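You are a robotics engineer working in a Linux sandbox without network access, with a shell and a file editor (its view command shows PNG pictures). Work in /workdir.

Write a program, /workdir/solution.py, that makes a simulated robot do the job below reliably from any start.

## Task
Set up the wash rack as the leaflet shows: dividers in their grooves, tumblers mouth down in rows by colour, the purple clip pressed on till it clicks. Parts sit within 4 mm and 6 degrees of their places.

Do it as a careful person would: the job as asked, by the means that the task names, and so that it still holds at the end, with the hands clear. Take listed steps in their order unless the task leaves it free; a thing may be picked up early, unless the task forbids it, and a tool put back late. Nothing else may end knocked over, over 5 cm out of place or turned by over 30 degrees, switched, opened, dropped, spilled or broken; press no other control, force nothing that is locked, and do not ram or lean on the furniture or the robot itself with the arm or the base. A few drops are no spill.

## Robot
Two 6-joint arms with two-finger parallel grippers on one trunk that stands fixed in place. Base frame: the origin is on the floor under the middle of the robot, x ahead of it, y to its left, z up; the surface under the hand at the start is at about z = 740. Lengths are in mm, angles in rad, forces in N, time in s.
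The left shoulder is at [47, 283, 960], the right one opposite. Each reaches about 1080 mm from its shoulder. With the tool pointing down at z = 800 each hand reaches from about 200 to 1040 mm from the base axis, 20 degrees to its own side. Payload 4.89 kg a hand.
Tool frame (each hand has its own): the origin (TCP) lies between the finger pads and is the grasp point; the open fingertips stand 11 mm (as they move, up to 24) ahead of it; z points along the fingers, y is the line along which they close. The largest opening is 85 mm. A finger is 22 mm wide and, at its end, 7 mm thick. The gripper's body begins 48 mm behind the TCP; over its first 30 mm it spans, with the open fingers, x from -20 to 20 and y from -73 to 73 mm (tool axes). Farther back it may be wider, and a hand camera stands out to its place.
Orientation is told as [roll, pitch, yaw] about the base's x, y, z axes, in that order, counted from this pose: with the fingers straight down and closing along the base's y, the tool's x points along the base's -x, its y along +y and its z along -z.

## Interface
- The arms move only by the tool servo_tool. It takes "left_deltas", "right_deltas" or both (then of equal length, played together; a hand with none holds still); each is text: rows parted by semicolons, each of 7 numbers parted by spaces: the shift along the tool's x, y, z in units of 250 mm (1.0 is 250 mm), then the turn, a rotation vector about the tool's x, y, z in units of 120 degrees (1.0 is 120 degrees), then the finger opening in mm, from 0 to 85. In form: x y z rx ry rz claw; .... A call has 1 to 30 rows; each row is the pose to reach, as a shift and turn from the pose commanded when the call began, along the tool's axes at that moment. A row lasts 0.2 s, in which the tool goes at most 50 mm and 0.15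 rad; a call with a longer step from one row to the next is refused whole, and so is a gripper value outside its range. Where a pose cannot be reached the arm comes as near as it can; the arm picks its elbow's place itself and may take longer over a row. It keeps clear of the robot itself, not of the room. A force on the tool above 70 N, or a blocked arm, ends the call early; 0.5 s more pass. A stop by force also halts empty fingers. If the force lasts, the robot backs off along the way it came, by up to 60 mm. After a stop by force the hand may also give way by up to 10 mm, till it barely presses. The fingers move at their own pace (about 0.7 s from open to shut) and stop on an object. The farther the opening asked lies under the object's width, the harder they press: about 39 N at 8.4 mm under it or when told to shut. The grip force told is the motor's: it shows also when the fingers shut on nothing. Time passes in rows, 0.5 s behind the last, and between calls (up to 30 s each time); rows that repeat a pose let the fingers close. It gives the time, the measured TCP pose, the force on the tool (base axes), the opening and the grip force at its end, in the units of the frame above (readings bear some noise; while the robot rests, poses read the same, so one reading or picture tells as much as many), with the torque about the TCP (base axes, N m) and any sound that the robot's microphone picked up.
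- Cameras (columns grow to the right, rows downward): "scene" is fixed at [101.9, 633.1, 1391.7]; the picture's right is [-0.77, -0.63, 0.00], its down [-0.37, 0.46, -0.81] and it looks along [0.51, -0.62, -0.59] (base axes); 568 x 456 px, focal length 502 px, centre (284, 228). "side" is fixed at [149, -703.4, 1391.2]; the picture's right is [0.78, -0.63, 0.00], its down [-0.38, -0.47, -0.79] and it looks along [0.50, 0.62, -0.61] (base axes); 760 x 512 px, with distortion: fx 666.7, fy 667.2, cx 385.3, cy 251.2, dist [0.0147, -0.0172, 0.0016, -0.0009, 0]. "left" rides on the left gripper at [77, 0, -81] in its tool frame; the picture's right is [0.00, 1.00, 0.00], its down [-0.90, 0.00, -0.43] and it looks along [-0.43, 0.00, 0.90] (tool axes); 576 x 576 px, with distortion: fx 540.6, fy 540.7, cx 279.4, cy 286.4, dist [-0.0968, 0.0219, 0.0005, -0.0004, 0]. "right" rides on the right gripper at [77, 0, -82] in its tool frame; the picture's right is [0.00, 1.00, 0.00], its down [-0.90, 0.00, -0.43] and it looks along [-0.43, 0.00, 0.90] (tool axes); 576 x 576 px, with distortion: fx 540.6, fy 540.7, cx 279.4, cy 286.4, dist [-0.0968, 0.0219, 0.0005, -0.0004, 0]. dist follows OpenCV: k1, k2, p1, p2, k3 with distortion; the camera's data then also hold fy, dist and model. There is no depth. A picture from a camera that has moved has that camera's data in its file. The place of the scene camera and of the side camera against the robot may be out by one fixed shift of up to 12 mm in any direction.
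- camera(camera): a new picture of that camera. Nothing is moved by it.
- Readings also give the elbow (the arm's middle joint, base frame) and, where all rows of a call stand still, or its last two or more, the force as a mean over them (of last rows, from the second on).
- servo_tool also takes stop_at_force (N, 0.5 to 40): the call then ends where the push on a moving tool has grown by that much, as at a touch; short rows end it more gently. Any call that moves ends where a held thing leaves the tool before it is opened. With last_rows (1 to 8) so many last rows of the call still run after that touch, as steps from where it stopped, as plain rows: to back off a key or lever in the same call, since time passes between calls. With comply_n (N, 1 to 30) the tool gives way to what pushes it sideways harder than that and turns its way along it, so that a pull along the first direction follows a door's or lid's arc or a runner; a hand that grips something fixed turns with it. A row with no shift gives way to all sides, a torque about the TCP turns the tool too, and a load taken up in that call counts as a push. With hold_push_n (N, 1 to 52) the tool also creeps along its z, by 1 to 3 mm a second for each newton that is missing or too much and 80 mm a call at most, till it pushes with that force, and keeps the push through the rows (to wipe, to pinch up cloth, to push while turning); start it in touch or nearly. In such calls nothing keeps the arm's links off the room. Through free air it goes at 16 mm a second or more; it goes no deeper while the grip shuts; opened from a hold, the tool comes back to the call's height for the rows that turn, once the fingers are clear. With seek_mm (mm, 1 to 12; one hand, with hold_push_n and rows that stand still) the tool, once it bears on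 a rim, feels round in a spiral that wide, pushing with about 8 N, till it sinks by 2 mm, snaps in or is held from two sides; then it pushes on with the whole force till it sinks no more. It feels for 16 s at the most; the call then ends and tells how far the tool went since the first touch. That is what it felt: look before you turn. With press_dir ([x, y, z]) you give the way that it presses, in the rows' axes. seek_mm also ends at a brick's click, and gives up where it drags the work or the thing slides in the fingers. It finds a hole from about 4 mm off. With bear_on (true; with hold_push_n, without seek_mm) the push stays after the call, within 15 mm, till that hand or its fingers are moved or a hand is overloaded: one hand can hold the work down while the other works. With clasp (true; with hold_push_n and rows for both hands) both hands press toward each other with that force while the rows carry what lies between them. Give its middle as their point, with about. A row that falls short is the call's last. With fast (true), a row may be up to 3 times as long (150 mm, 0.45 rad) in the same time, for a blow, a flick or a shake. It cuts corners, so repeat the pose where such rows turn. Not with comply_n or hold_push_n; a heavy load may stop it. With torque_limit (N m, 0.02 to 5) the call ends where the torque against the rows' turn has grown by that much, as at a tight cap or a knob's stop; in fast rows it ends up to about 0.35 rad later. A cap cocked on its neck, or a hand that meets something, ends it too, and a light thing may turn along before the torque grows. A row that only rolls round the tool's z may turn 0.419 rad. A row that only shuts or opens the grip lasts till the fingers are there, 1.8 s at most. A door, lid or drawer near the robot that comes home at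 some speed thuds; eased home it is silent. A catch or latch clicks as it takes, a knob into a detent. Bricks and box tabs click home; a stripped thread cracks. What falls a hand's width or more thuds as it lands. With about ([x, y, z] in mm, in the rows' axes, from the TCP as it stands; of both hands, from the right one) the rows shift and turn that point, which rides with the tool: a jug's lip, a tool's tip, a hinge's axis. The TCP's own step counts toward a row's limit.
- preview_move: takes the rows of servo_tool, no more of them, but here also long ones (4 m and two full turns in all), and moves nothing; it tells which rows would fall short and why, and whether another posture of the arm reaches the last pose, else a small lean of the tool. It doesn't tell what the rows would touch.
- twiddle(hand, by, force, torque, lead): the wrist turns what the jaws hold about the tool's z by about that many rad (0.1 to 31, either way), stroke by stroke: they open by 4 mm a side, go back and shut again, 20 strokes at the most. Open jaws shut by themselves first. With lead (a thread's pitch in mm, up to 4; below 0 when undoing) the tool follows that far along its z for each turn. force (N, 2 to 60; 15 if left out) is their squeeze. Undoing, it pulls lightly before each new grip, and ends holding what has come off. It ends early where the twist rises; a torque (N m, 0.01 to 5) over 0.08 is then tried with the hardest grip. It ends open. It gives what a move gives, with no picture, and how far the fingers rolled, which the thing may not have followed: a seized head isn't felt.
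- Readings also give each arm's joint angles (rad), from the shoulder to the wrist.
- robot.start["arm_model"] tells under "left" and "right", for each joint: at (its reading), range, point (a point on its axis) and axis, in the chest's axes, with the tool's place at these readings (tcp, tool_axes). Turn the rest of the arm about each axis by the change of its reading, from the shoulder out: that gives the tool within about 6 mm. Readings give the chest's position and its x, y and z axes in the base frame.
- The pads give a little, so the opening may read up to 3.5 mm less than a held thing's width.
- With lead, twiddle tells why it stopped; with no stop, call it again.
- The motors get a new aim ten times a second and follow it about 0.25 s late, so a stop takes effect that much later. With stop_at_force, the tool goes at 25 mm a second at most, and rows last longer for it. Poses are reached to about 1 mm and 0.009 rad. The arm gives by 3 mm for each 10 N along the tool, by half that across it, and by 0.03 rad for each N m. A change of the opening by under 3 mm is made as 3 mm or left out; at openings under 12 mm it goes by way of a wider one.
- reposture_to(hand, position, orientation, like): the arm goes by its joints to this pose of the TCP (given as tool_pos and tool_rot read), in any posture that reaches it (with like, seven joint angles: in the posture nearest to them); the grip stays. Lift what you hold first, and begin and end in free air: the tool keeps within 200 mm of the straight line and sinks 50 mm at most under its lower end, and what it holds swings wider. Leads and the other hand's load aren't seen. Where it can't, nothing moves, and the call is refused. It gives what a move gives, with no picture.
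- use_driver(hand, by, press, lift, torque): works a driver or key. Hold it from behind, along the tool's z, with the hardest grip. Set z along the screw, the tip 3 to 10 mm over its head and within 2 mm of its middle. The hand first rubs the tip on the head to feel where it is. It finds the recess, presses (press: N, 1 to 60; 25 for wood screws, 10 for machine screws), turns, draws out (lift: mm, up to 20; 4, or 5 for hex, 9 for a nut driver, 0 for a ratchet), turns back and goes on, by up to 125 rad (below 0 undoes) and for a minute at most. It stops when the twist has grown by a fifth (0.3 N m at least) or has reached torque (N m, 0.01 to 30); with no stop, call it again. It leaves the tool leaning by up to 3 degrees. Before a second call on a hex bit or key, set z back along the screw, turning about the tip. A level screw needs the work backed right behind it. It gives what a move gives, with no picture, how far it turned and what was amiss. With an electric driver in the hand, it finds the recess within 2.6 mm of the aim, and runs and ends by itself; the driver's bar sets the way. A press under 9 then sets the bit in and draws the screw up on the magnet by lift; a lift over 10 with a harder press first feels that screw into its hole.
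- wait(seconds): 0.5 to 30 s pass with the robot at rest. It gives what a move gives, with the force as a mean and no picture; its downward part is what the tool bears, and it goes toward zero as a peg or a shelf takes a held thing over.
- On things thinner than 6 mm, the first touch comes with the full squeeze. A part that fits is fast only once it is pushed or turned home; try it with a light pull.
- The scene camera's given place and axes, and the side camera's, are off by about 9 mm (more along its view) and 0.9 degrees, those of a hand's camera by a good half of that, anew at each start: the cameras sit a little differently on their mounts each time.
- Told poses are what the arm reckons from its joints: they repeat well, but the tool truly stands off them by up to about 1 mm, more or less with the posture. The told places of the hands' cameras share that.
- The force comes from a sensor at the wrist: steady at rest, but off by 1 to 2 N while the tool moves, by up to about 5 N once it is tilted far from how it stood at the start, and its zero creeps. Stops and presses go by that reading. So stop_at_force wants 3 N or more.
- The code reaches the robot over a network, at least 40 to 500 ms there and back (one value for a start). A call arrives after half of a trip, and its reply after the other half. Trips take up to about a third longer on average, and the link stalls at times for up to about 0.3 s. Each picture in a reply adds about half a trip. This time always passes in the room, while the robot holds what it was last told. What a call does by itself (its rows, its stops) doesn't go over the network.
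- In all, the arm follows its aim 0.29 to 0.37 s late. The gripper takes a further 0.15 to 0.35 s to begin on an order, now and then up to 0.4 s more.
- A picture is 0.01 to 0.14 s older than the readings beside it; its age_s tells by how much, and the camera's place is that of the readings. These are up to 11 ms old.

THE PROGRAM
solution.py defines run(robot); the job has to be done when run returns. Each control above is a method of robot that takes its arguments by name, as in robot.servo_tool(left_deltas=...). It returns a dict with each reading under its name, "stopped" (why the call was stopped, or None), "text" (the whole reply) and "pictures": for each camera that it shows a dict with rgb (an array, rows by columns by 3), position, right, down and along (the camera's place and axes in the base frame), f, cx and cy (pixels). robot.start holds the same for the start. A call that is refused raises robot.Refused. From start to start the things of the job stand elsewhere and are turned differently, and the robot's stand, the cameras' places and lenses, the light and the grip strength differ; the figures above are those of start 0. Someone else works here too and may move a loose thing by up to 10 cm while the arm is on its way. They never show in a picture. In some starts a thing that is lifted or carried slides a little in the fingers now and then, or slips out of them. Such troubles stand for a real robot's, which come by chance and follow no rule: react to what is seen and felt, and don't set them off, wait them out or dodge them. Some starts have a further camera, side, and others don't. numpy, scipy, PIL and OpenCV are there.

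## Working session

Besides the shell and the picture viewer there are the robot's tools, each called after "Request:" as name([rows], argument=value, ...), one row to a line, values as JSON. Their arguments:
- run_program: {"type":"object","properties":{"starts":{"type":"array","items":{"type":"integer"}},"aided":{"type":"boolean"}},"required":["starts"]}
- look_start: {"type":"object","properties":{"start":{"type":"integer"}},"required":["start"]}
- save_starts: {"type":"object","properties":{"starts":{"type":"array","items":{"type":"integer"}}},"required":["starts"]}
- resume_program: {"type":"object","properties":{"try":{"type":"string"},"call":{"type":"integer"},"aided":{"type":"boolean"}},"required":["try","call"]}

Start 0 reads:
time_s: 0.0
left_tool_pos: [608.9, 233.1, 1064.6]
left_tool_rot: [0.0, 0.0, 0.0]
left_force: [0.0, 0.0, 0.0]
left_ft_torque: [0.0, 0.0, 0.0]
left_finger_gap: 85.0
left_grasp_force: 0.1
left_joint angles: [0.094, 0.185, 0.0, 1.567, 1.754, 1.571, 0.094]
left_elbow: [136.9, 406.0, 1378.1]
right_tool_pos: [647.7, -442.4, 1049.3]
right_tool_rot: [0.0, 0.0, -0.002]
right_force: [0.0, 0.0, 0.0]
right_ft_torque: [0.0, 0.0, 0.0]
right_finger_gap: 85.0
right_grasp_force: 0.1
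right_joint angles: [-0.269, 0.213, 0.0, 1.574, 1.787, 1.571, -0.267]
right_elbow: [149.1, -437.0, 1375.0]
chest position: [-0.0, 0.0, 960.0]
chest axes: [[1.0, 0.0, 0.0], [0.0, 1.0, 0.0], [0.0, 0.0, 1.0]]
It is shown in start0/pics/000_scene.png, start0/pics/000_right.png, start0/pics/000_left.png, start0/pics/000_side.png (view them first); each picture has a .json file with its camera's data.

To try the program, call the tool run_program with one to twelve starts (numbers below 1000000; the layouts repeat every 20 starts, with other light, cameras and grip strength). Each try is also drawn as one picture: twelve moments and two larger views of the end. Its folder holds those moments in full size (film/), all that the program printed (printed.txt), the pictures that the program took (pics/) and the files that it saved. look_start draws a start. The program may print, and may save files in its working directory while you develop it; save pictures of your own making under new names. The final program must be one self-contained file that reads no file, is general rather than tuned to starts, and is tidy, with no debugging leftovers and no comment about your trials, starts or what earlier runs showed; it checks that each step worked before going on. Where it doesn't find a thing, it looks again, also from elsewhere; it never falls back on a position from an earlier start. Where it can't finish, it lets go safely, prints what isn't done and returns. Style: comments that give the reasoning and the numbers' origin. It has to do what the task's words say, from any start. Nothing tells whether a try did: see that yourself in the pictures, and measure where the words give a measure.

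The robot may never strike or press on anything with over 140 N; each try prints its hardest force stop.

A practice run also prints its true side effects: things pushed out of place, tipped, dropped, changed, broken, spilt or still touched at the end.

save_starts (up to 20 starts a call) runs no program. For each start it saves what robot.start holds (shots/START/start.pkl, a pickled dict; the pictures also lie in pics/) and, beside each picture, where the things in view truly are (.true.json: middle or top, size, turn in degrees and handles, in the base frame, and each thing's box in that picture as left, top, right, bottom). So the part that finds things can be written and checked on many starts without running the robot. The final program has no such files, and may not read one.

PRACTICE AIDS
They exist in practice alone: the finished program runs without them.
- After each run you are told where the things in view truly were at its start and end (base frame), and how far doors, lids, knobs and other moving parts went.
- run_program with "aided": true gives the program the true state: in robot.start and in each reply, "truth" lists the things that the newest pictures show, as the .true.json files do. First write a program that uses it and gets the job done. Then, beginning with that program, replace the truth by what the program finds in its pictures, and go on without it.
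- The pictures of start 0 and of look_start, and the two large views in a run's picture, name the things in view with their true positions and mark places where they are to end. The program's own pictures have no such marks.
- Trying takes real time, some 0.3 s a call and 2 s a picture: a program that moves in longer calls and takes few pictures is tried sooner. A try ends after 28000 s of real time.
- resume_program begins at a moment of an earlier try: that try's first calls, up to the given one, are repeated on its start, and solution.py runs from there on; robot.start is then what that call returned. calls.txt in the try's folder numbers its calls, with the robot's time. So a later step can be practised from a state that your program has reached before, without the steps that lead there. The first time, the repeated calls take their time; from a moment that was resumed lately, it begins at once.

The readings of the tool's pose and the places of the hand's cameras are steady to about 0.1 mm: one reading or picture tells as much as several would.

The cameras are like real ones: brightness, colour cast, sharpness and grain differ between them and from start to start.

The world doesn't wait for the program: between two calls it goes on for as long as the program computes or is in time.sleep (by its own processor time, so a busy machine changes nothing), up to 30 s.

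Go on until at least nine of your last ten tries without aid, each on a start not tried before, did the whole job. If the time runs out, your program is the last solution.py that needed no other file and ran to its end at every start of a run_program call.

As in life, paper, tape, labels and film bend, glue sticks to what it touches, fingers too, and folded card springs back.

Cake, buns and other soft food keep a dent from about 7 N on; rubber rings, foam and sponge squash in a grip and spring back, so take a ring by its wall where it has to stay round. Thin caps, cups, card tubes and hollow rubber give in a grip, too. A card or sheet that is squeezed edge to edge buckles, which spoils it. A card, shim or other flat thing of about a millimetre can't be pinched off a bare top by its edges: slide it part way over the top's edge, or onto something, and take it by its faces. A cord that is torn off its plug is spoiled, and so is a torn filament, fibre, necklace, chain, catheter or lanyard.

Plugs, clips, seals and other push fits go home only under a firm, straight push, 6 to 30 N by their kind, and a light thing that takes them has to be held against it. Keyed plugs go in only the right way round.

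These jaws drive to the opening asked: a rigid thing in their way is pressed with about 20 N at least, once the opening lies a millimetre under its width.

```bash
cd /workdir; ls -laR . | head -50; cat start0/pics/*.json | head -150; nproc; free -g; python3 -V; python3 -c "import cv2, numpy, scipy; print(cv2.__version__, numpy.__version__, scipy.__version__)"
```

```text
.:
total 16
drwxr-xr-x  4 agent agent 4096 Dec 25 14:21 .
drwxr-xr-x 22 root  root  4096 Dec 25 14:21 ..
drwxr-xr-x  2 agent agent 4096 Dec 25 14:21 pics
drwxr-xr-x  3 agent agent 4096 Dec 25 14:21 start0

./pics:
total 8
drwxr-xr-x 2 agent agent 4096 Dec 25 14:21 .
drwxr-xr-x 4 agent agent 4096 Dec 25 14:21 ..

./start0:
total 12
drwxr-xr-x 3 agent agent 4096 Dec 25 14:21 .
drwxr-xr-x 4 agent agent 4096 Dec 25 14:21 ..
drwxr-xr-x 2 agent agent 4096 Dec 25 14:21 pics

./start0/pics:
total 1596
drwxr-xr-x 2 agent agent   4096 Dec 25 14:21 .
drwxr-xr-x 3 agent agent   4096 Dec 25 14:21 ..
-rw-r--r-- 1 agent agent    267 Jan  1  1970 000_left.json
-rw-r--r-- 1 agent agent 435873 Jan  1  1970 000_left.png
-rw-r--r-- 1 agent agent    274 Jan  1  1970 000_right.json
-rw-r--r-- 1 agent agent 304273 Jan  1  1970 000_right.png
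-rw-r--r-- 1 agent agent    196 Jan  1  1970 000_scene.json
-rw-r--r-- 1 agent agent 377537 Jan  1  1970 000_scene.png
-rw-r--r-- 1 agent agent    276 Jan  1  1970 000_side.json
-rw-r--r-- 1 agent agent 482520 Jan  1  1970 000_side.png
{"position": [530.5, 233.6, 1146.4], "right": [-0.0003, 1.0, -0.0], "down": [0.9029, 0.0003, 0.4298], "along": [0.4298, 0.0, -0.9029], "f": 540.6, "cx": 279.4, "cy": 286.4, "fy": 540.7, "dist": [-0.0968, 0.0219, 0.0005, -0.0004, 0], "model": "radial", "age_s": 0.022}{"position": [571.0, -441.8, 1131.0], "right": [0.0009, 1.0, -0.0008], "down": [0.9034, -0.0005, 0.4288], "along": [0.4288, -0.001, -0.9034], "f": 540.6, "cx": 279.4, "cy": 286.4, "fy": 540.7, "dist": [-0.0968, 0.0219, 0.0005, -0.0004, 0], "model": "radial", "age_s": 0.053}{"position": [101.9, 633.1, 1391.7], "right": [-0.773, -0.6344, 0.0], "down": [-0.3747, 0.4566, -0.8069], "along": [0.5119, -0.6238, -0.5906], "f": 502.0, "cx": 284.0, "cy": 228.0, "age_s": 0.067}{"position": [149.0, -703.4, 1391.2], "right": [0.7757, -0.6311, 0.0], "down": [-0.3844, -0.4725, -0.7931], "along": [0.5005, 0.6152, -0.6091], "f": 666.7, "cx": 385.3, "cy": 251.2, "fy": 667.2, "dist": [0.0147, -0.0172, 0.0016, -0.0009, 0], "model": "radial", "age_s": 0.088}2
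               total        used        free      shared  buff/cache   available
Mem:               3           0           3           0           0           3
Swap:              0           0           0
Python 3.13.15
4.12.0 2.3.5 1.16.1
```

View /workdir/start0/pics/000_scene.png

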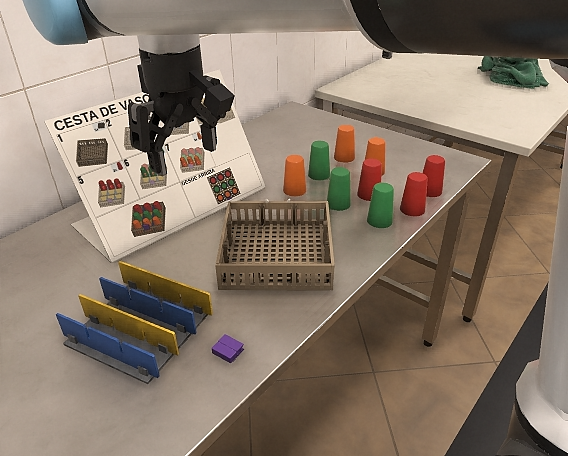

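View /workdir/start0/pics/000_side.png

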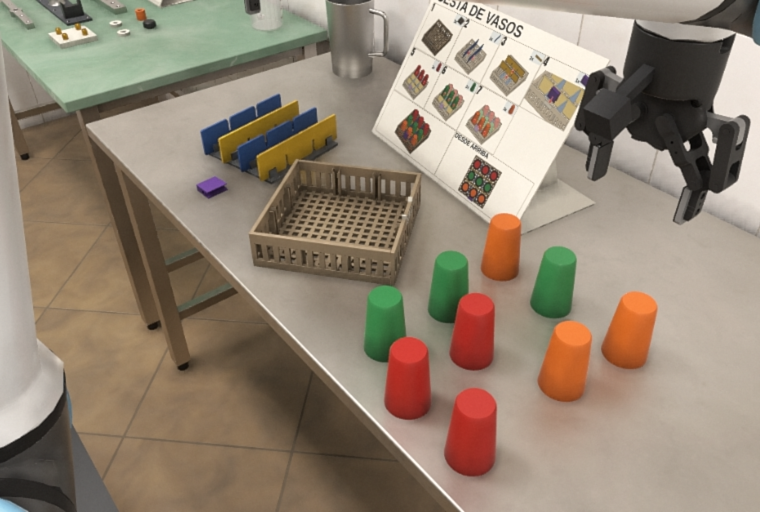

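View /workdir/start0/pics/000_left.png

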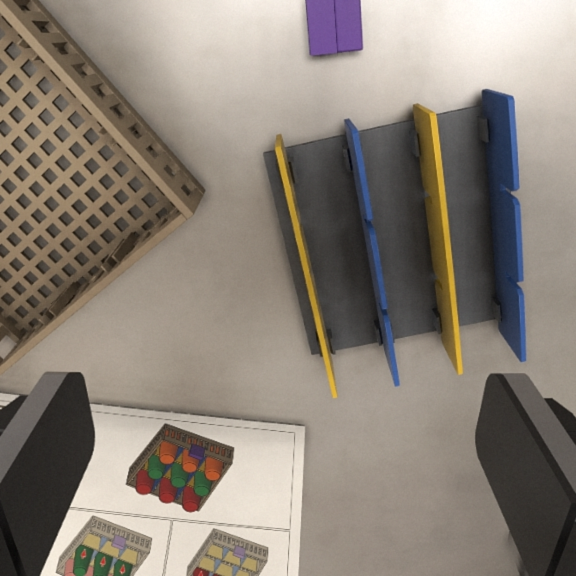

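View /workdir/start0/pics/000_right.png

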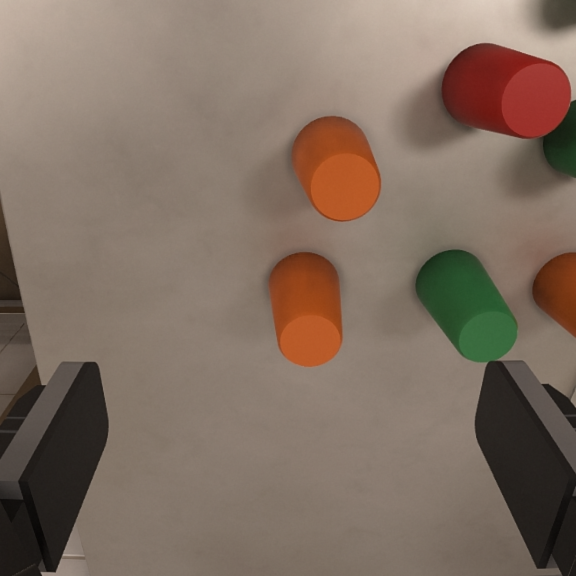

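Request:
look_start(start=0)

```text
time_s: 0.0
left_tool_pos: [608.9, 233.1, 1064.6]
left_tool_rot: [0.0, 0.0, 0.0]
left_force: [0.0, 0.0, 0.0]
left_ft_torque: [0.0, 0.0, 0.0]
left_finger_gap: 85.0
left_grasp_force: 0.1
left_joint angles: [0.094, 0.185, 0.0, 1.567, 1.754, 1.571, 0.094]
left_elbow: [136.9, 406.0, 1378.1]
right_tool_pos: [647.7, -442.4, 1049.3]
right_tool_rot: [0.0, 0.0, -0.002]
right_force: [0.0, 0.0, 0.0]
right_ft_torque: [0.0, 0.0, 0.0]
right_finger_gap: 85.0
right_grasp_force: 0.1
right_joint angles: [-0.269, 0.213, 0.0, 1.574, 1.787, 1.571, -0.267]
right_elbow: [149.1, -437.0, 1375.0]
chest position: [-0.0, 0.0, 960.0]
chest axes: [[1.0, 0.0, 0.0], [0.0, 1.0, 0.0], [0.0, 0.0, 1.0]]
pictures: runs/001_start0/pics/000_scene.png, runs/001_start0/pics/000_right.png, runs/001_start0/pics/000_left.png, runs/001_start0/pics/000_side.png
```

Request:
save_starts(starts=[0,1,2,3,4,5,6,7,8,9,10,11,12,13,14,15,16,17,18,19])

```text
shots/0: start.pkl, 
shots/1: start.pkl, 
shots/2: start.pkl, 
shots/3: start.pkl, 
shots/4: start.pkl, 
shots/5: start.pkl, 
shots/6: start.pkl, 
shots/7: start.pkl, 
shots/8: start.pkl, 
shots/9: start.pkl, 
shots/10: start.pkl, 
shots/11: start.pkl, 
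shots/12: start.pkl, 
shots/13: start.pkl, 
shots/14: start.pkl, 
shots/15: start.pkl, 
shots/16: start.pkl, 
shots/17: start.pkl, 
shots/18: start.pkl, 
shots/19: start.pkl, 
```

```bash
cd /workdir; ls -R runs shots/0 shots/1; cat shots/0/pics/*scene.true.json; python3 -c "
import pickle
d=pickle.load(open('shots/0/start.pkl','rb'))
for k,v in d.items():
    if k=='pictures':
        for c,p in v.items(): print(c,{a:(b if a!='rgb' else b.shape) for a,b in p.items()})
    else: print(k,repr(v))
"
```

```text
runs:
001_start0

runs/001_start0:
pics

runs/001_start0/pics:
000_left.json
000_left.png
000_right.json
000_right.png
000_scene.json
000_scene.png
000_side.json
000_side.png

shots/0:
pics
start.pkl

shots/0/pics:
000_left.json
000_left.png
000_right.json
000_right.png
000_scene.json
000_scene.png
000_side.json
000_side.png

shots/1:
pics
start.pkl

shots/1/pics:
000_left.json
000_left.png
000_right.json
000_right.png
000_scene.json
000_scene.png
000_side.json
000_side.png
stopped None
text 'time_s: 0.0\nleft_tool_pos: [608.9, 233.1, 1064.6]\nleft_tool_rot: [0.0, 0.0, 0.0]\nleft_force: [0.0, 0.0, 0.0]\nleft_ft_torque: [0.0, 0.0, 0.0]\nleft_finger_gap: 85.0\nleft_grasp_force: 0.1\nleft_joint angles: [0.094, 0.185, 0.0, 1.567, 1.754, 1.571, 0.094]\nleft_elbow: [136.9, 406.0, 1378.1]\nright_tool_pos: [647.7, -442.4, 1049.3]\nright_tool_rot: [0.0, 0.0, -0.002]\nright_force: [0.0, 0.0, 0.0]\nright_ft_torque: [0.0, 0.0, 0.0]\nright_finger_gap: 85.0\nright_grasp_force: 0.1\nright_joint angles: [-0.269, 0.213, 0.0, 1.574, 1.787, 1.571, -0.267]\nright_elbow: [149.1, -437.0, 1375.0]\nchest position: [-0.0, 0.0, 960.0]\nchest axes: [[1.0, 0.0, 0.0], [0.0, 1.0, 0.0], [0.0, 0.0, 1.0]]'
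time_s 0.0
left_tool_pos [608.9, 233.1, 1064.6]
left_tool_rot [0.0, 0.0, 0.0]
left_force [0.0, 0.0, 0.0]
left_ft_torque [0.0, 0.0, 0.0]
left_finger_gap 85.0
left_grasp_force 0.1
left_joint angles [0.094, 0.185, 0.0, 1.567, 1.754, 1.571, 0.094]
left_elbow [136.9, 406.0, 1378.1]
right_tool_pos [647.7, -442.4, 1049.3]
right_tool_rot [0.0, 0.0, -0.002]
right_force [0.0, 0.0, 0.0]
right_ft_torque [0.0, 0.0, 0.0]
right_finger_gap 85.0
right_grasp_force 0.1
right_joint angles [-0.269, 0.213, 0.0, 1.574, 1.787, 1.571, -0.267]
right_elbow [149.1, -437.0, 1375.0]
chest position [-0.0, 0.0, 960.0]
chest axes [[1.0, 0.0, 0.0], [0.0, 1.0, 0.0], [0.0, 0.0, 1.0]]
scene {'position': array([ 101.9,  633.1, 1391.7]), 'right': array([-0.773 , -0.6344,  0.    ]), 'down': array([-0.3747,  0.4566, -0.8069]), 'along': array([ 0.5119, -0.6238, -0.5906]), 'f': 502.0, 'cx': 284.0, 'cy': 228.0, 'age_s': 0.067, 'rgb': (456, 568, 3)}
right {'position': array([ 571. , -441.8, 1131. ]), 'right': array([ 9.e-04,  1.e+00, -8.e-04]), 'down': array([ 9.034e-01, -5.000e-04,  4.288e-01]), 'along': array([ 0.4288, -0.001 , -0.9034]), 'f': 540.6, 'cx': 279.4, 'cy': 286.4, 'fy': 540.7, 'dist': array([-0.0968,  0.0219,  0.0005, -0.0004,  0.    ]), 'model': 'radial', 'age_s': 0.053, 'rgb': (576, 576, 3)}
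left {'position': array([ 530.5,  233.6, 1146.4]), 'right': array([-3.e-04,  1.e+00, -0.e+00]), 'down': array([9.029e-01, 3.000e-04, 4.298e-01]), 'along': array([ 0.4298,  0.    , -0.9029]), 'f': 540.6, 'cx': 279.4, 'cy': 286.4, 'fy': 540.7, 'dist': array([-0.0968,  0.0219,  0.0005, -0.0004,  0.    ]), 'model': 'radial', 'age_s': 0.022, 'rgb': (576, 576, 3)}
side {'position': array([ 149. , -703.4, 1391.2]), 'right': array([ 0.7757, -0.6311,  0.    ]), 'down': array([-0.3844, -0.4725, -0.7931]), 'along': array([ 0.5005,  0.6152, -0.6091]), 'f': 666.7, 'cx': 385.3, 'cy': 251.2, 'fy': 667.2, 'dist': array([ 0.0147, -0.0172,  0.0016, -0.0009,  0.    ]), 'model': 'radial', 'age_s': 0.088, 'rgb': (512, 760, 3)}
arm_model {'left': {'at': [0.09477, 0.18535, 0.0, 1.568, 1.75406, 1.57097, 0.09495], 'range': [[-2.96706, 2.96706], [-1.65806, 1.95477], [0.0, 0.0], [0.03491, 2.86234], [-1.15192, 4.76475], [-2.96706, 2.96706], [-3.05433, 3.05433]], 'point': [[60.0, 420.0, 0.0], [47.0, 282.6, 0.0], [47.0, 282.6, 0.0], [137.3, 405.6, 417.7], [521.1, 369.2, 346.6], [509.0, 242.7, 346.6], [608.7, 233.3, 246.7]], 'axis': [[0.0, 0.0, -1.0], [0.0946, 0.9955, 0.0], [0.0, 0.0, 0.0], [0.0946, 0.9955, 0.0], [-0.0946, -0.9955, 0.0], [0.9955, -0.0946, 0.0008], [-0.0009, -0.0002, 1.0]], 'slides': [False, False, False, False, False, False, False], 'tcp': [608.8, 233.3, 104.6], 'tool_axes': [[-1.0, -0.0002, -0.0009], [-0.0002, 1.0, 0.0002], [0.0009, 0.0002, -1.0]]}, 'right': {'at': [-0.26791, 0.2131, 0.0, 1.57394, 1.78669, 1.57132, -0.26686], 'range': [[-2.96706, 2.96706], [-1.65806, 1.95477], [0.0, 0.0], [0.03491, 2.86234], [-1.15192, 4.76475], [-2.96706, 2.96706], [-3.05433, 3.05433]], 'point': [[60.0, -420.0, 0.0], [96.5, -286.9, 0.0], [96.5, -286.9, 0.0], [148.5, -437.1, 415.4], [517.7, -538.4, 331.3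], [551.4, -415.9, 331.3], [647.8, -442.5, 231.3]], 'axis': [[0.0, 0.0, 1.0], [0.2648, 0.9643, 0.0], [0.0, 0.0, 0.0], [0.2648, 0.9643, 0.0], [-0.2648, -0.9643, 0.0], [-0.9643, 0.2648, 0.0003], [-0.0004, -0.0004, -1.0]], 'slides': [False, False, False, False, False, False, False], 'tcp': [647.7, -442.5, 89.2], 'tool_axes': [[-1.0, 0.0011, 0.0004], [0.0011, 1.0, -0.0004], [-0.0004, -0.0004, -1.0]]}}cat: 'shots/0/pics/*scene.true.json': No such file or directory
```

View /workdir/runs/001_start0/pics/000_scene.png

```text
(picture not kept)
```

```bash
cd /workdir; find . -name "*true*"; mkdir -p tmp; cat > tmp/mont.py <<'E'
import pickle,cv2,numpy as np
for g in range(0,20,6):
    ims=[]
    for s in range(g,min(g+6,20)):
        d=pickle.load(open(f'shots/{s}/start.pkl','rb'))
        p=d['pictures']
        print(s,{c:(v['rgb'].shape[:2],v['f'],v.get('dist') if v.get('dist') is None else list(v['dist']),list(v['position'])) for c,v in p.items() if c in('scene','left')},list(p), d['left_tool_pos'],d['right_tool_pos'],d['left_tool_rot'],d['right_tool_rot'],d['chest position'])
        im=cv2.resize(p['scene']['rgb'][:,:,::-1],(640,480)).copy()
        cv2.putText(im,str(s),(10,40),0,1.2,(0,0,255),2)
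        ims.append(im)
    while len(ims)<6: ims.append(np.zeros_like(ims[0]))
    cv2.imwrite(f'tmp/m{g}.png',np.vstack([np.hstack(ims[:3]),np.hstack(ims[3:])]))
E
python3 tmp/mont.py | sed 's/np.float64//g'
cat > solution.py <<'E'
def run(robot):
    print(robot.start.keys())
    print(robot.start.get('truth'))
    print([a for a in dir(robot)])
    r=robot.camera(camera='scene')
    print(r.keys(), r.get('truth'), r['text'])
E
```

```text
0 {'scene': ((456, 568), 502.0, None, [(101.9), (633.1), (1391.7)]), 'left': ((576, 576), 540.6, [(-0.0968), (0.0219), (0.0005), (-0.0004), (0.0)], [(530.5), (233.6), (1146.4)])} ['scene', 'right', 'left', 'side'] [608.9, 233.1, 1064.6] [647.7, -442.4, 1049.3] [0.0, 0.0, 0.0] [0.0, 0.0, -0.002] [-0.0, 0.0, 960.0]
1 {'scene': ((456, 568), 411.0, None, [(863.0), (512.9), (1650.8)]), 'left': ((576, 576), 540.6, [(-0.0968), (0.0219), (0.0005), (-0.0004), (0.0)], [(454.7), (178.4), (1175.9)])} ['scene', 'right', 'left', 'side'] [531.7, 177.7, 1094.2] [656.4, -332.7, 1088.1] [0.0, 0.001, -0.002] [0.002, 0.002, -0.002] [0.1, 0.2, 960.1]
2 {'scene': ((456, 568), 443.0, None, [(873.9), (545.5), (1507.5)]), 'left': ((576, 576), 540.6, [(-0.0968), (0.0219), (0.0005), (-0.0004), (0.0)], [(477.3), (88.5), (1112.9)])} ['scene', 'right', 'left', 'side'] [553.4, 87.7, 1031.0] [678.2, -379.2, 1071.0] [0.0, 0.0, -0.002] [-0.002, -0.002, 0.0] [0.0, 0.1, 960.1]
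3 {'scene': ((456, 568), 423.8, None, [(873.4), (563.6), (1561.4)]), 'left': ((576, 576), 540.6, [(-0.0968), (0.0219), (0.0005), (-0.0004), (0.0)], [(568.7), (177.2), (1097.5)])} ['scene', 'right', 'left', 'side'] [646.4, 176.8, 1015.8] [539.5, -310.9, 1029.9] [0.0, 0.002, -0.001] [0.0, 0.0, 0.0] [-0.0, -0.1, 960.1]
4 {'scene': ((456, 568), 427.5, None, [(804.5), (622.0), (1610.7)]), 'left': ((576, 576), 540.6, [(-0.0968), (0.0219), (0.0005), (-0.0004), (0.0)], [(547.8), (276.3), (1127.7)])} ['scene', 'right', 'left', 'side'] [625.3, 277.5, 1045.9] [624.4, -348.0, 1023.2] [0.0, 0.0, 0.0] [0.0, 0.0, 0.0] [0.1, 0.1, 960.0]
5 {'scene': ((456, 568), 421.5, None, [(783.3), (-476.3), (1642.6)]), 'left': ((576, 576), 540.6, [(-0.0968), (0.0219), (0.0005), (-0.0004), (0.0)], [(605.7), (264.9), (1102.7)])} ['scene', 'right', 'left', 'side'] [681.5, 264.4, 1021.2] [542.5, -141.3, 1025.3] [0.002, 0.0, -0.001] [0.0, 0.0, -0.002] [0.0, -0.1, 960.2]
6 {'scene': ((456, 568), 520.9, None, [(653.3), (832.1), (1366.7)]), 'left': ((576, 576), 540.6, [(-0.0968), (0.0219), (0.0005), (-0.0004), (0.0)], [(552.7), (281.6), (1161.8)])} ['scene', 'right', 'left', 'side'] [629.7, 280.1, 1079.9] [656.4, -253.0, 991.5] [-0.002, 0.002, -0.001] [0.002, 0.001, -0.004] [0.0, 0.1, 960.1]
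7 {'scene': ((456, 568), 501.6, None, [(536.4), (-628.9), (1485.9)]), 'left': ((576, 576), 540.6, [(-0.0968), (0.0219), (0.0005), (-0.0004), (0.0)], [(550.0), (352.9), (1097.9)])} ['scene', 'right', 'left', 'side'] [626.0, 353.2, 1016.3] [517.7, -214.0, 1082.3] [0.0, 0.0, 0.0] [0.0, 0.0, -0.002] [0.0, 0.0, 959.9]
8 {'scene': ((456, 568), 503.8, None, [(502.2), (821.3), (1368.5)]), 'left': ((576, 576), 540.6, [(-0.0968), (0.0219), (0.0005), (-0.0004), (0.0)], [(443.5), (205.6), (1173.7)])} ['scene', 'right', 'left', 'side'] [521.3, 205.4, 1091.7] [532.3, -273.9, 997.2] [0.0, 0.001, -0.002] [0.0, 0.0, 0.0] [0.1, 0.0, 960.0]
9 {'scene': ((456, 568), 523.0, None, [(993.0), (-756.8), (1405.8)]), 'left': ((576, 576), 540.6, [(-0.0968), (0.0219), (0.0005), (-0.0004), (0.0)], [(478.4), (74.6), (1112.1)])} ['scene', 'right', 'left', 'side'] [555.2, 75.4, 1030.5] [664.6, -368.4, 1040.8] [0.0, 0.0, 0.0] [-0.003, -0.002, -0.002] [-0.0, -0.0, 959.8]
10 {'scene': ((456, 568), 509.0, None, [(632.6), (-766.6), (1438.0)]), 'left': ((576, 576), 540.6, [(-0.0968), (0.0219), (0.0005), (-0.0004), (0.0)], [(514.5), (254.1), (1153.8)])} ['scene', 'right', 'left', 'side'] [591.9, 255.3, 1071.8] [652.6, -361.3, 1092.6] [0.0, 0.0, 0.0] [-0.003, -0.002, 0.0] [-0.1, -0.1, 959.9]
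11 {'scene': ((456, 568), 531.1, None, [(463.6), (788.2), (1357.6)]), 'left': ((576, 576), 540.6, [(-0.0968), (0.0219), (0.0005), (-0.0004), (0.0)], [(531.3), (210.6), (1107.7)])} ['scene', 'right', 'left', 'side'] [607.2, 211.0, 1025.8] [619.5, -257.1, 991.9] [-0.004, 0.002, 0.002] [0.0, 0.0, -0.002] [-0.1, 0.1, 960.0]
12 {'scene': ((456, 568), 626.4, None, [(999.0), (-1033.9), (1703.7)]), 'left': ((576, 576), 540.6, [(-0.0968), (0.0219), (0.0005), (-0.0004), (0.0)], [(477.3), (74.3), (1166.1)])} ['scene', 'right', 'left', 'side'] [555.2, 75.0, 1084.6] [664.6, -358.3, 1023.3] [0.0, 0.0, -0.002] [-0.003, 0.0, -0.002] [0.1, -0.1, 960.0]
13 {'scene': ((456, 568), 505.0, None, [(496.8), (-823.9), (1486.4)]), 'left': ((576, 576), 540.6, [(-0.0968), (0.0219), (0.0005), (-0.0004), (0.0)], [(565.0), (178.3), (1129.8)])} ['scene', 'right', 'left', 'side'] [642.8, 177.4, 1047.9] [529.9, -386.8, 1095.9] [-0.002, 0.002, 0.0] [-0.001, -0.004, 0.0] [0.0, -0.0, 960.1]
14 {'scene': ((456, 568), 500.8, None, [(244.7), (814.4), (1392.4)]), 'left': ((576, 576), 540.6, [(-0.0968), (0.0219), (0.0005), (-0.0004), (0.0)], [(541.4), (369.4), (1128.6)])} ['scene', 'right', 'left', 'side'] [618.2, 368.7, 1046.7] [637.1, -222.2, 1057.5] [-0.002, -0.002, 0.0] [0.0, 0.0, 0.0] [0.1, 0.0, 960.0]
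15 {'scene': ((456, 568), 626.4, None, [(63.1), (-1066.8), (1640.9)]), 'left': ((576, 576), 540.6, [(-0.0968), (0.0219), (0.0005), (-0.0004), (0.0)], [(475.3), (92.3), (1151.2)])} ['scene', 'right', 'left', 'side'] [552.7, 93.1, 1069.5] [499.2, -341.5, 1097.0] [0.0, 0.002, 0.0] [0.0, 0.0, 0.0] [-0.1, -0.1, 960.2]
16 {'scene': ((456, 568), 521.3, None, [(834.8), (-629.7), (1520.0)]), 'left': ((576, 576), 540.6, [(-0.0968), (0.0219), (0.0005), (-0.0004), (0.0)], [(565.1), (411.6), (1106.0)])} ['scene', 'right', 'left', 'side'] [643.4, 412.4, 1024.6] [543.6, -138.4, 1055.9] [0.0, 0.0, 0.0] [-0.002, -0.002, 0.0] [0.1, -0.1, 960.2]
17 {'scene': ((456, 568), 462.8, None, [(534.7), (557.7), (1563.9)]), 'left': ((576, 576), 540.6, [(-0.0968), (0.0219), (0.0005), (-0.0004), (0.0)], [(461.1), (157.8), (1136.6)])} ['scene', 'right', 'left', 'side'] [538.0, 156.9, 1054.8] [595.0, -399.7, 1030.3] [0.0, 0.0, 0.0] [0.0, 0.0, 0.0] [0.1, -0.1, 960.1]
18 {'scene': ((456, 568), 626.4, None, [(203.6), (935.9), (1592.9)]), 'left': ((576, 576), 540.6, [(-0.0968), (0.0219), (0.0005), (-0.0004), (0.0)], [(472.8), (102.9), (1091.6)])} ['scene', 'right', 'left', 'side'] [550.6, 103.5, 1010.0] [591.5, -357.9, 1079.7] [-0.002, 0.0, 0.0] [0.0, 0.0, 0.0] [-0.1, 0.1, 960.1]
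19 {'scene': ((456, 568), 457.0, None, [(798.2), (615.5), (1451.8)]), 'left': ((576, 576), 540.6, [(-0.0968), (0.0219), (0.0005), (-0.0004), (0.0)], [(471.4), (119.1), (1085.6)])} ['scene', 'right', 'left', 'side'] [547.9, 118.3, 1003.9] [545.1, -422.4, 1041.0] [0.0, 0.0, 0.0] [0.0, 0.0, 0.0] [-0.0, 0.1, 959.9]
```

Request:
run_program(starts=[0], aided=true)

```text
start 0: the program ran to its end; ended at 0 s after 1 calls; force stops 0; side effects: none; picture: runs/003_start0/film.png
truly, at the start (base frame, mm): 
truly, at the end (base frame, mm): 
dict_keys(['stopped', 'text', 'time_s', 'left_tool_pos', 'left_tool_rot', 'left_force', 'left_ft_torque', 'left_finger_gap', 'left_grasp_force', 'left_joint angles', 'left_elbow', 'right_tool_pos', 'right_tool_rot', 'right_force', 'right_ft_torque', 'right_finger_gap', 'right_grasp_force', 'right_joint angles', 'right_elbow', 'chest position', 'chest axes', 'truth', 'pictures', 'arm_model'])
[]
['Refused', '__class__', '__delattr__', '__dict__', '__dir__', '__doc__', '__eq__', '__firstlineno__', '__format__', '__ge__', '__getattr__', '__getattribute__', '__getstate__', '__gt__', '__hash__', '__init__', '__init_subclass__', '__le__', '__lt__', '__module__', '__ne__', '__new__', '__reduce__', '__reduce_ex__', '__repr__', '__setattr__', '__sizeof__', '__static_attributes__', '__str__', '__subclasshook__', '__weakref__', '_answer', '_n', 'start']
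dict_keys(['stopped', 'text', 'taken', 'truth', 'pictures']) [] taken
```

View /workdir/tmp/m0.png

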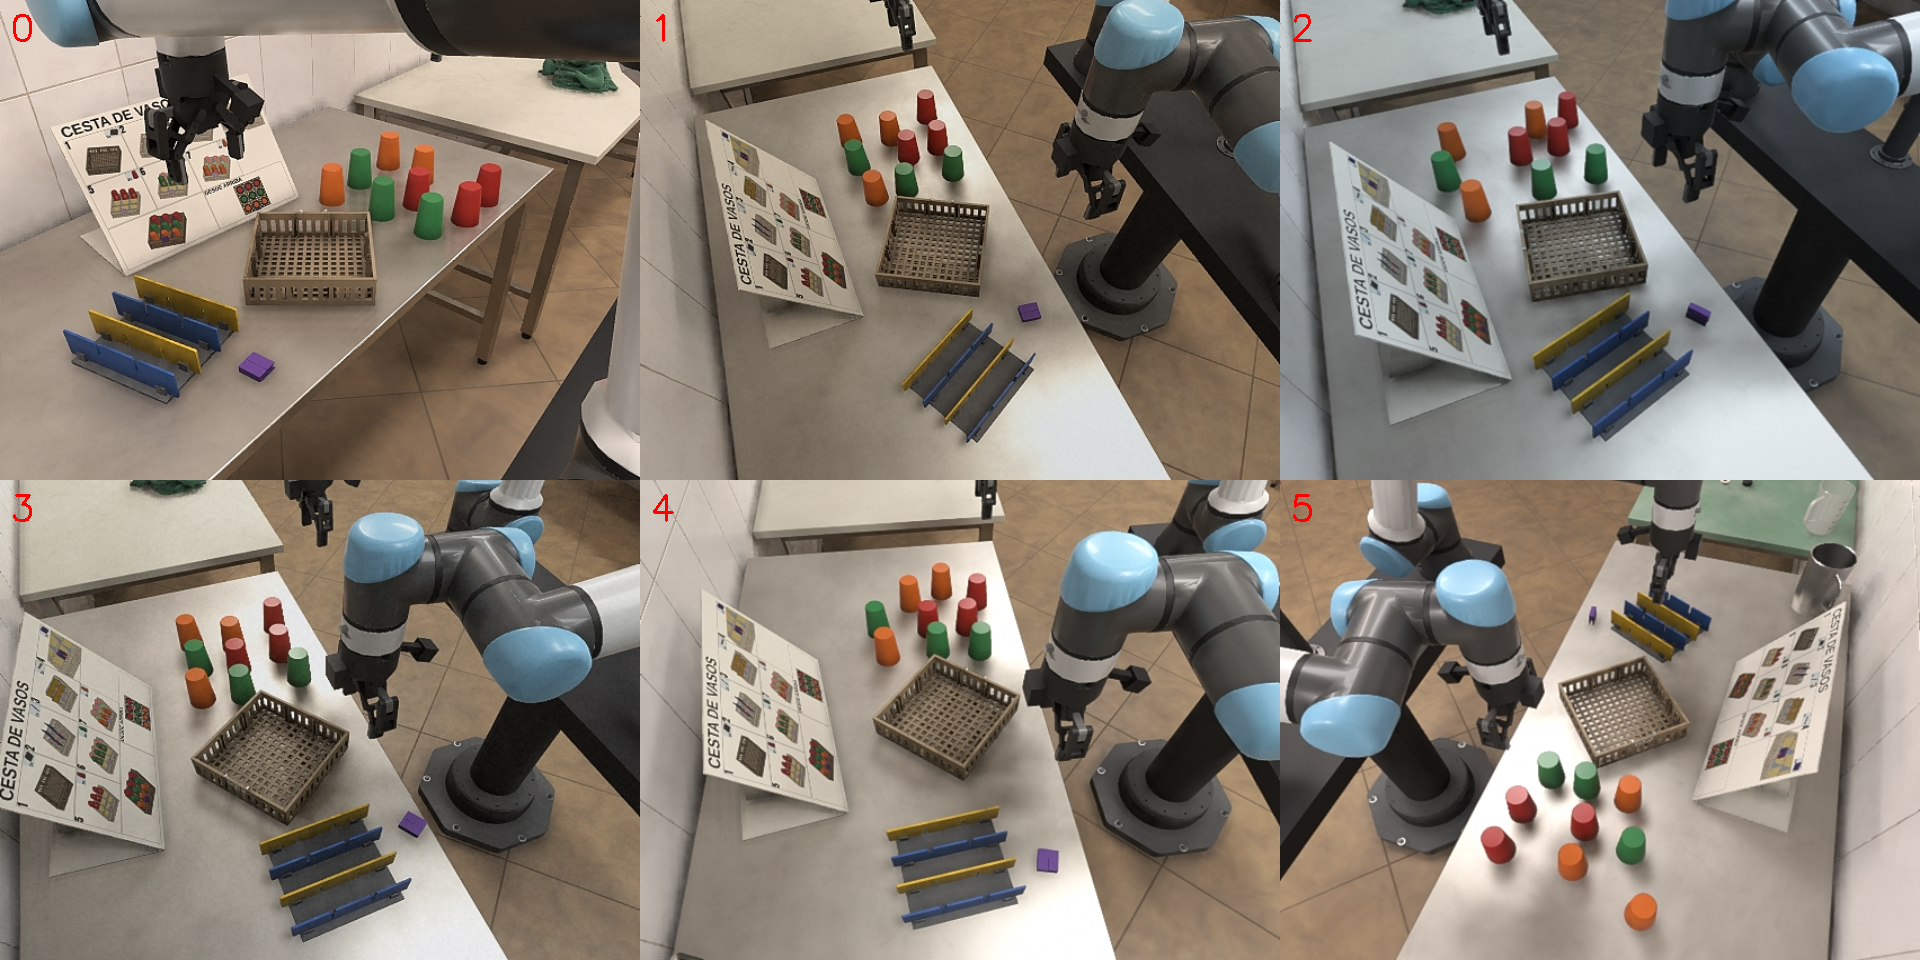

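View /workdir/tmp/m6.png

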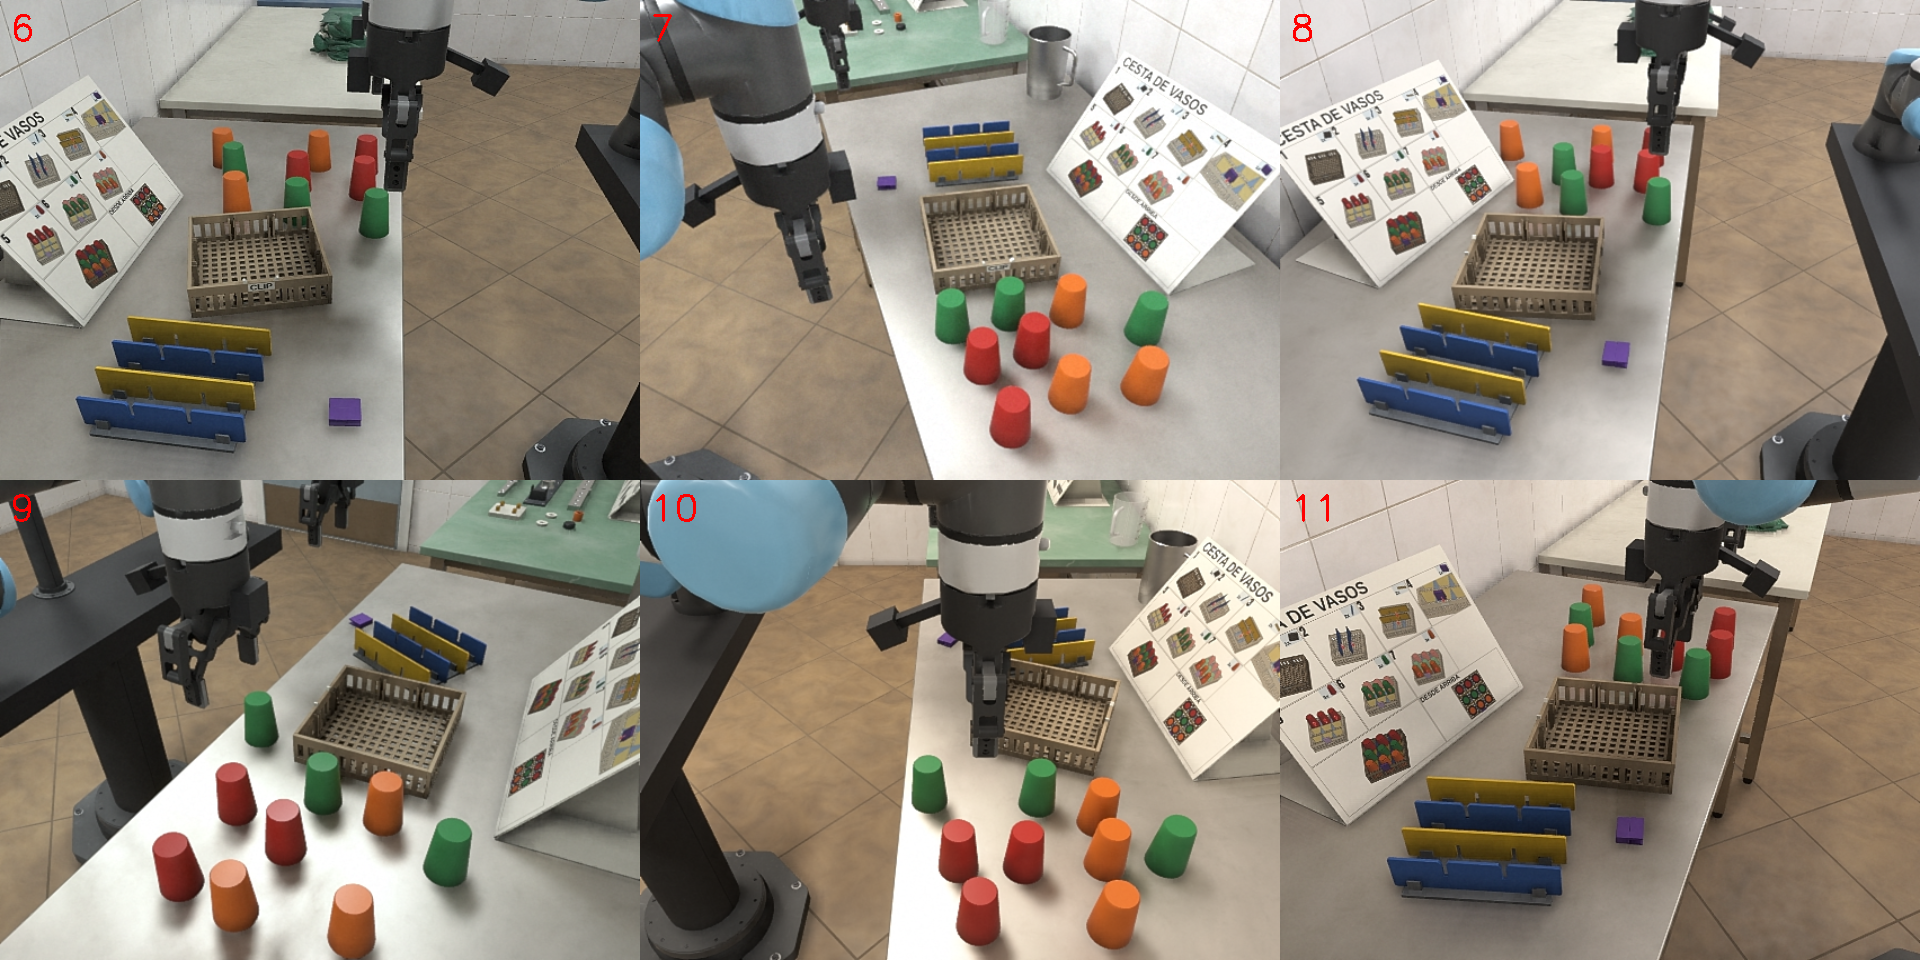

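View /workdir/tmp/m12.png

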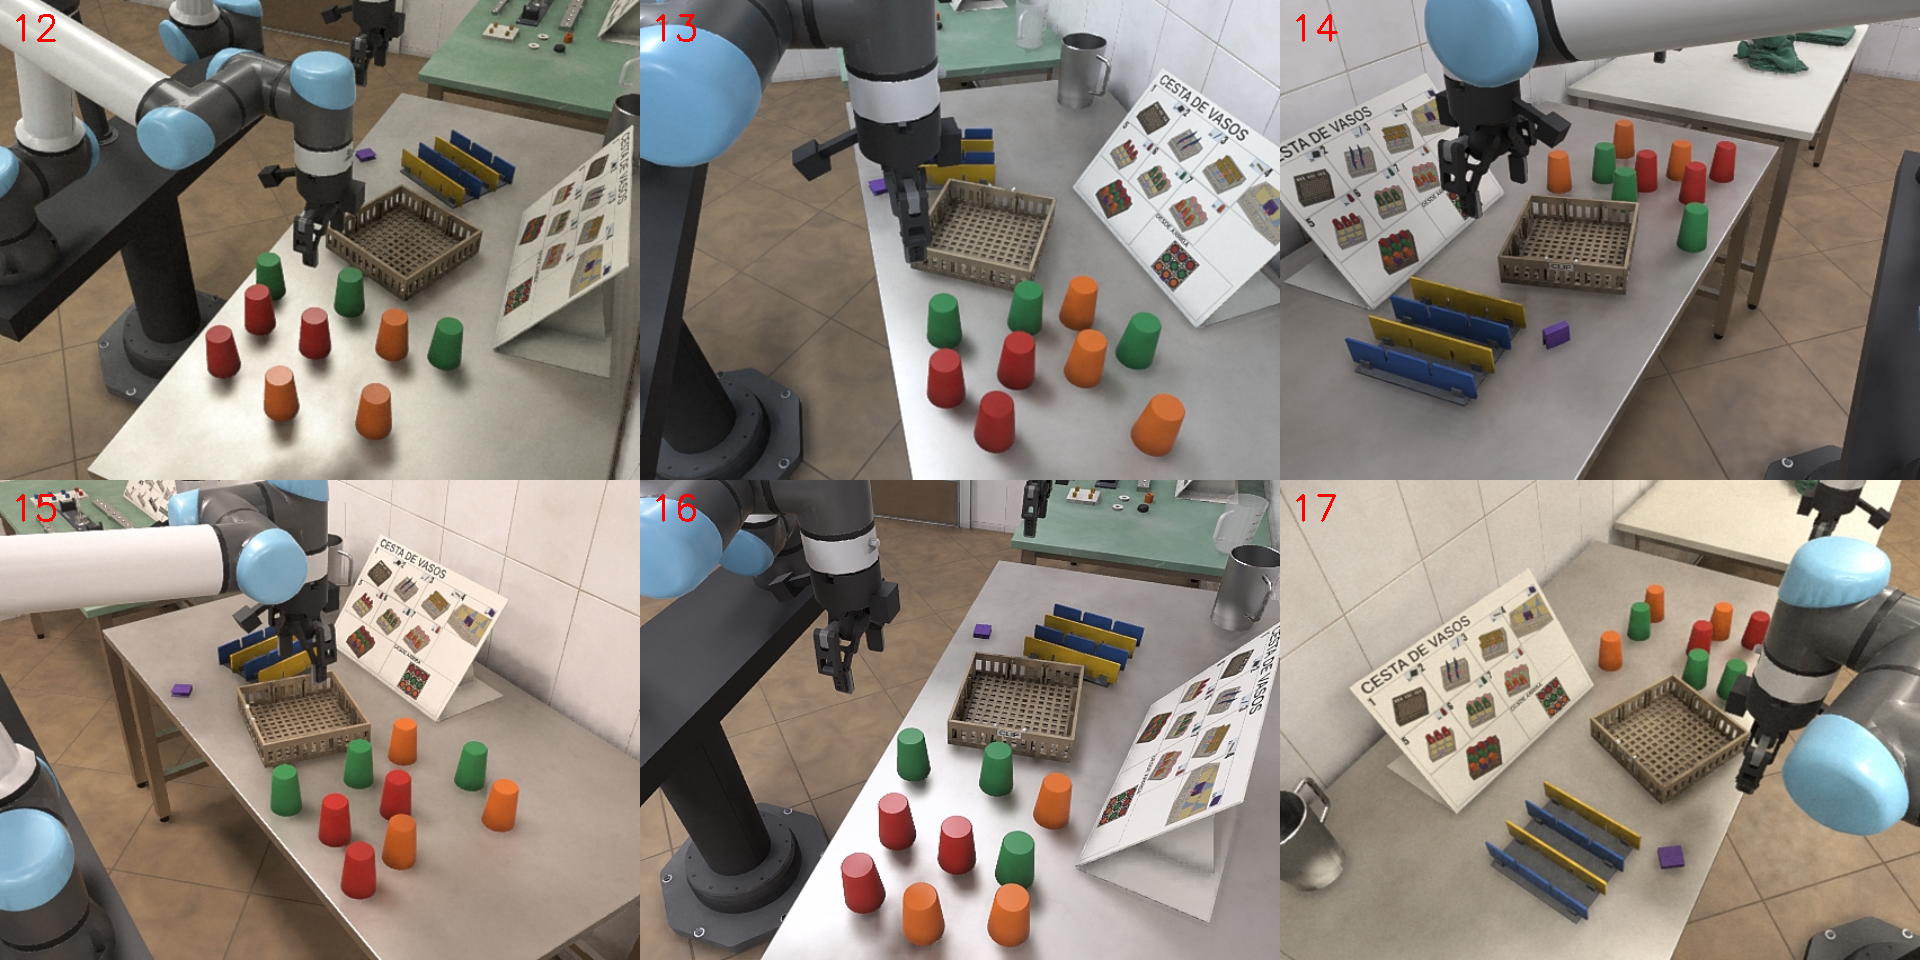

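View /workdir/runs/003_start0/film.png

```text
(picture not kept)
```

```bash
cd /workdir; cat > tmp/geo.py <<'E'
import numpy as np, cv2, json, pickle
class Cam:
    def __init__(s,p):
        s.p=np.array(p['position'],float); s.R=np.array([p['right'],p['down'],p['along']],float)
        u,_,v=np.linalg.svd(s.R); s.R=u@v
        s.K=np.array([[p['f'],0,p['cx']],[0,p.get('fy',p['f']),p['cy']],[0,0,1.]])
        s.d=np.array(p['dist'],float) if p.get('dist') is not None else np.zeros(5)
        s.rgb=p.get('rgb')
    def proj(s,P):
        P=np.atleast_2d(np.array(P,float)); c=(P-s.p)@s.R.T
        return cv2.projectPoints(c,np.zeros(3),np.zeros(3),s.K,s.d)[0][:,0]
    def ray(s,uv):
        uv=np.atleast_2d(np.array(uv,float))
        n=cv2.undistortPointsIter(uv[:,None],s.K,s.d,None,None,(3,30,1e-9))[:,0]
        return np.c_[n,np.ones(len(n))]@s.R
    def onz(s,uv,z):
        r=s.ray(uv); return s.p+r*((z-s.p[2])/r[:,2])[:,None]
def load(path):
    p=json.load(open(path.replace('.png','.json'))); p['rgb']=cv2.imread(path)[:,:,::-1].copy(); return Cam(p)
def tri(obs):
    A=np.zeros((3,3));b=np.zeros(3)
    for c,uv in obs:
        d=c.ray(uv)[0]; d/=np.linalg.norm(d); M=np.eye(3)-np.outer(d,d); A+=M;b+=M@c.p
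    P=np.linalg.solve(A,b); return P,[np.round(c.proj(P)[0]-uv,1) for c,uv in obs]
def ortho(c,z,x0,x1,y0,y1,s=2):
    xs=np.arange(x1,x0,-1/s); ys=np.arange(y1,y0,-1/s)
    X,Y=np.meshgrid(xs,ys,indexing='ij'); uv=c.proj(np.c_[X.ravel(),Y.ravel(),np.full(X.size,z)]).reshape(*X.shape,2).astype(np.float32)
    return cv2.remap(c.rgb,uv[...,0],uv[...,1],cv2.INTER_CUBIC)
E
cd tmp; python3 -c "
from geo import *
np.set_printoptions(precision=1,suppress=True)
a=load('../start0/pics/000_scene.png');b=load('../start0/pics/000_side.png');l=load('../start0/pics/000_left.png')
print('leaf BL',tri([(a,(110,261)),(b,(373,133)),(l,(304,426))]))
print('leaf BR',tri([(a,(265,189)),(b,(490,224))]))
print('leaf TR',tri([(a,(219,71)),(b,(608,59))]))
print('clip',tri([(a,(228,346)),(b,(211,185)),(l,(335,20))]))
print('rack',a.onz([(227,203),(328,202),(333,265),(217,266)],790))
print('tumb',a.onz([(294,159),(345,129),(435,159),(381,187)],820))
print('div',l.onz([(279,135),(335,397),(512,97),(525,360)],790))
"

```

```text
leaf BL (array([878.5, 253.9, 746.3]), [array([-3.9, -5. ]), array([-6.7,  8.6]), array([-3.4,  9.9])])
leaf BR (array([ 808.3, -138. ,  766.6]), [array([-4.6, -7.6]), array([-7.3, 11.3])])
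leaf TR (array([ 978.8, -182.7, 1006.8]), [array([-2.9, -8.4]), array([-6.1, 13.3])])
clip (array([527.5, 268.6, 762.3]), [array([-4.1, -6.2]), array([-8.2,  5.8]), array([-2., 10.])])
rack [[ 777.8    5.1  790. ]
 [ 610.1 -137.6  790. ]
 [ 480.3   29.6  790. ]
 [ 643.6  167.3  790. ]]
tumb [[ 755.  -200.1  820. ]
 [ 753.6 -414.8  820. ]
 [ 496.2 -412.5  820. ]
 [ 530.2 -220.7  820. ]]
div [[591.4 233.3 790. ]
 [799.7 278.9 790. ]
 [565.3 383.  790. ]
 [765.2 430.  790. ]]
```

```bash
cd /workdir; cat > tmp/base.py <<'E'
import numpy as np, cv2, pickle, time
from scipy.spatial.transform import Rotation as Rot
np.set_printoptions(precision=2,suppress=True)
R0=np.diag([-1.,1,-1])
def RR(r,p,y): return Rot.from_euler('xyz',[r,p,y]).as_matrix()@R0
class Arm:
    def __init__(s,robot,h,st): s.robot=robot;s.h=h;s.upd(st);s.gap=85.
    def upd(s,r):
        s.r=r; s.p=np.array(r[s.h+'_tool_pos']); s.R=RR(*r[s.h+'_tool_rot']); s.F=np.array(r[s.h+'_force'])
    def go(s,p=None,R=None,gap=None,step=45,extra=1,**kw):
        p=s.p if p is None else np.array(p,float); R=s.R if R is None else R
        if gap is not None: s.gap=gap
        while True:
            d=s.R.T@(p-s.p); w=Rot.from_matrix(s.R.T@R).as_rotvec()
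            n=max(1,int(np.ceil(max(np.linalg.norm(d)/step,np.linalg.norm(w)/0.14))))
            m=min(n,28)
            fr=[(i+1)/n for i in range(m)]+[m/n]*extra
            rows='; '.join(' '.join('%.5f'%v for v in [*(d*f/250),*(w*f/np.radians(120)),s.gap]) for f in fr)
            r=s.robot.servo_tool(**{s.h+'_deltas':rows},**kw); s.upd(r)
            if m==n or r['stopped']: break
        if r['stopped']: print('STOP',r['stopped'])
        return r
    def campose(s,c,R): return np.array(c)-R@np.array([77,0,-81.5])
    def look(s,target,dist,R):
        al=R@np.array([-.43,0,.903]); return s.go(s.campose(np.array(target)-dist*al,R),R)
E
cat tmp/base.py > solution.py; cat >> solution.py <<'E'
def run(robot):
    L=Arm(robot,'left',robot.start)
    t=time.time()
    r=L.look((900,30,890),380,RR(0,-0.5,-0.17)); print(r['text'],list(r['pictures']),time.time()-t)
    n=np.array([0.17,0.985,0]);u=np.array([.56,-.1,.82])
    for a,b in [(135,60),(45,60),(-45,60),(-135,60),(-110,-70),(0,-30),(110,-70)]:
        r=L.look(np.array([905,35,875])+a*n+b*u,190,RR(0,-0.5,-0.17)); print(L.p,r['left_tool_rot'])
        if 'left' not in r.get('pictures',{}): robot.camera(camera='left')
    print(r['text'])
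E
```

```text
(no output)
```

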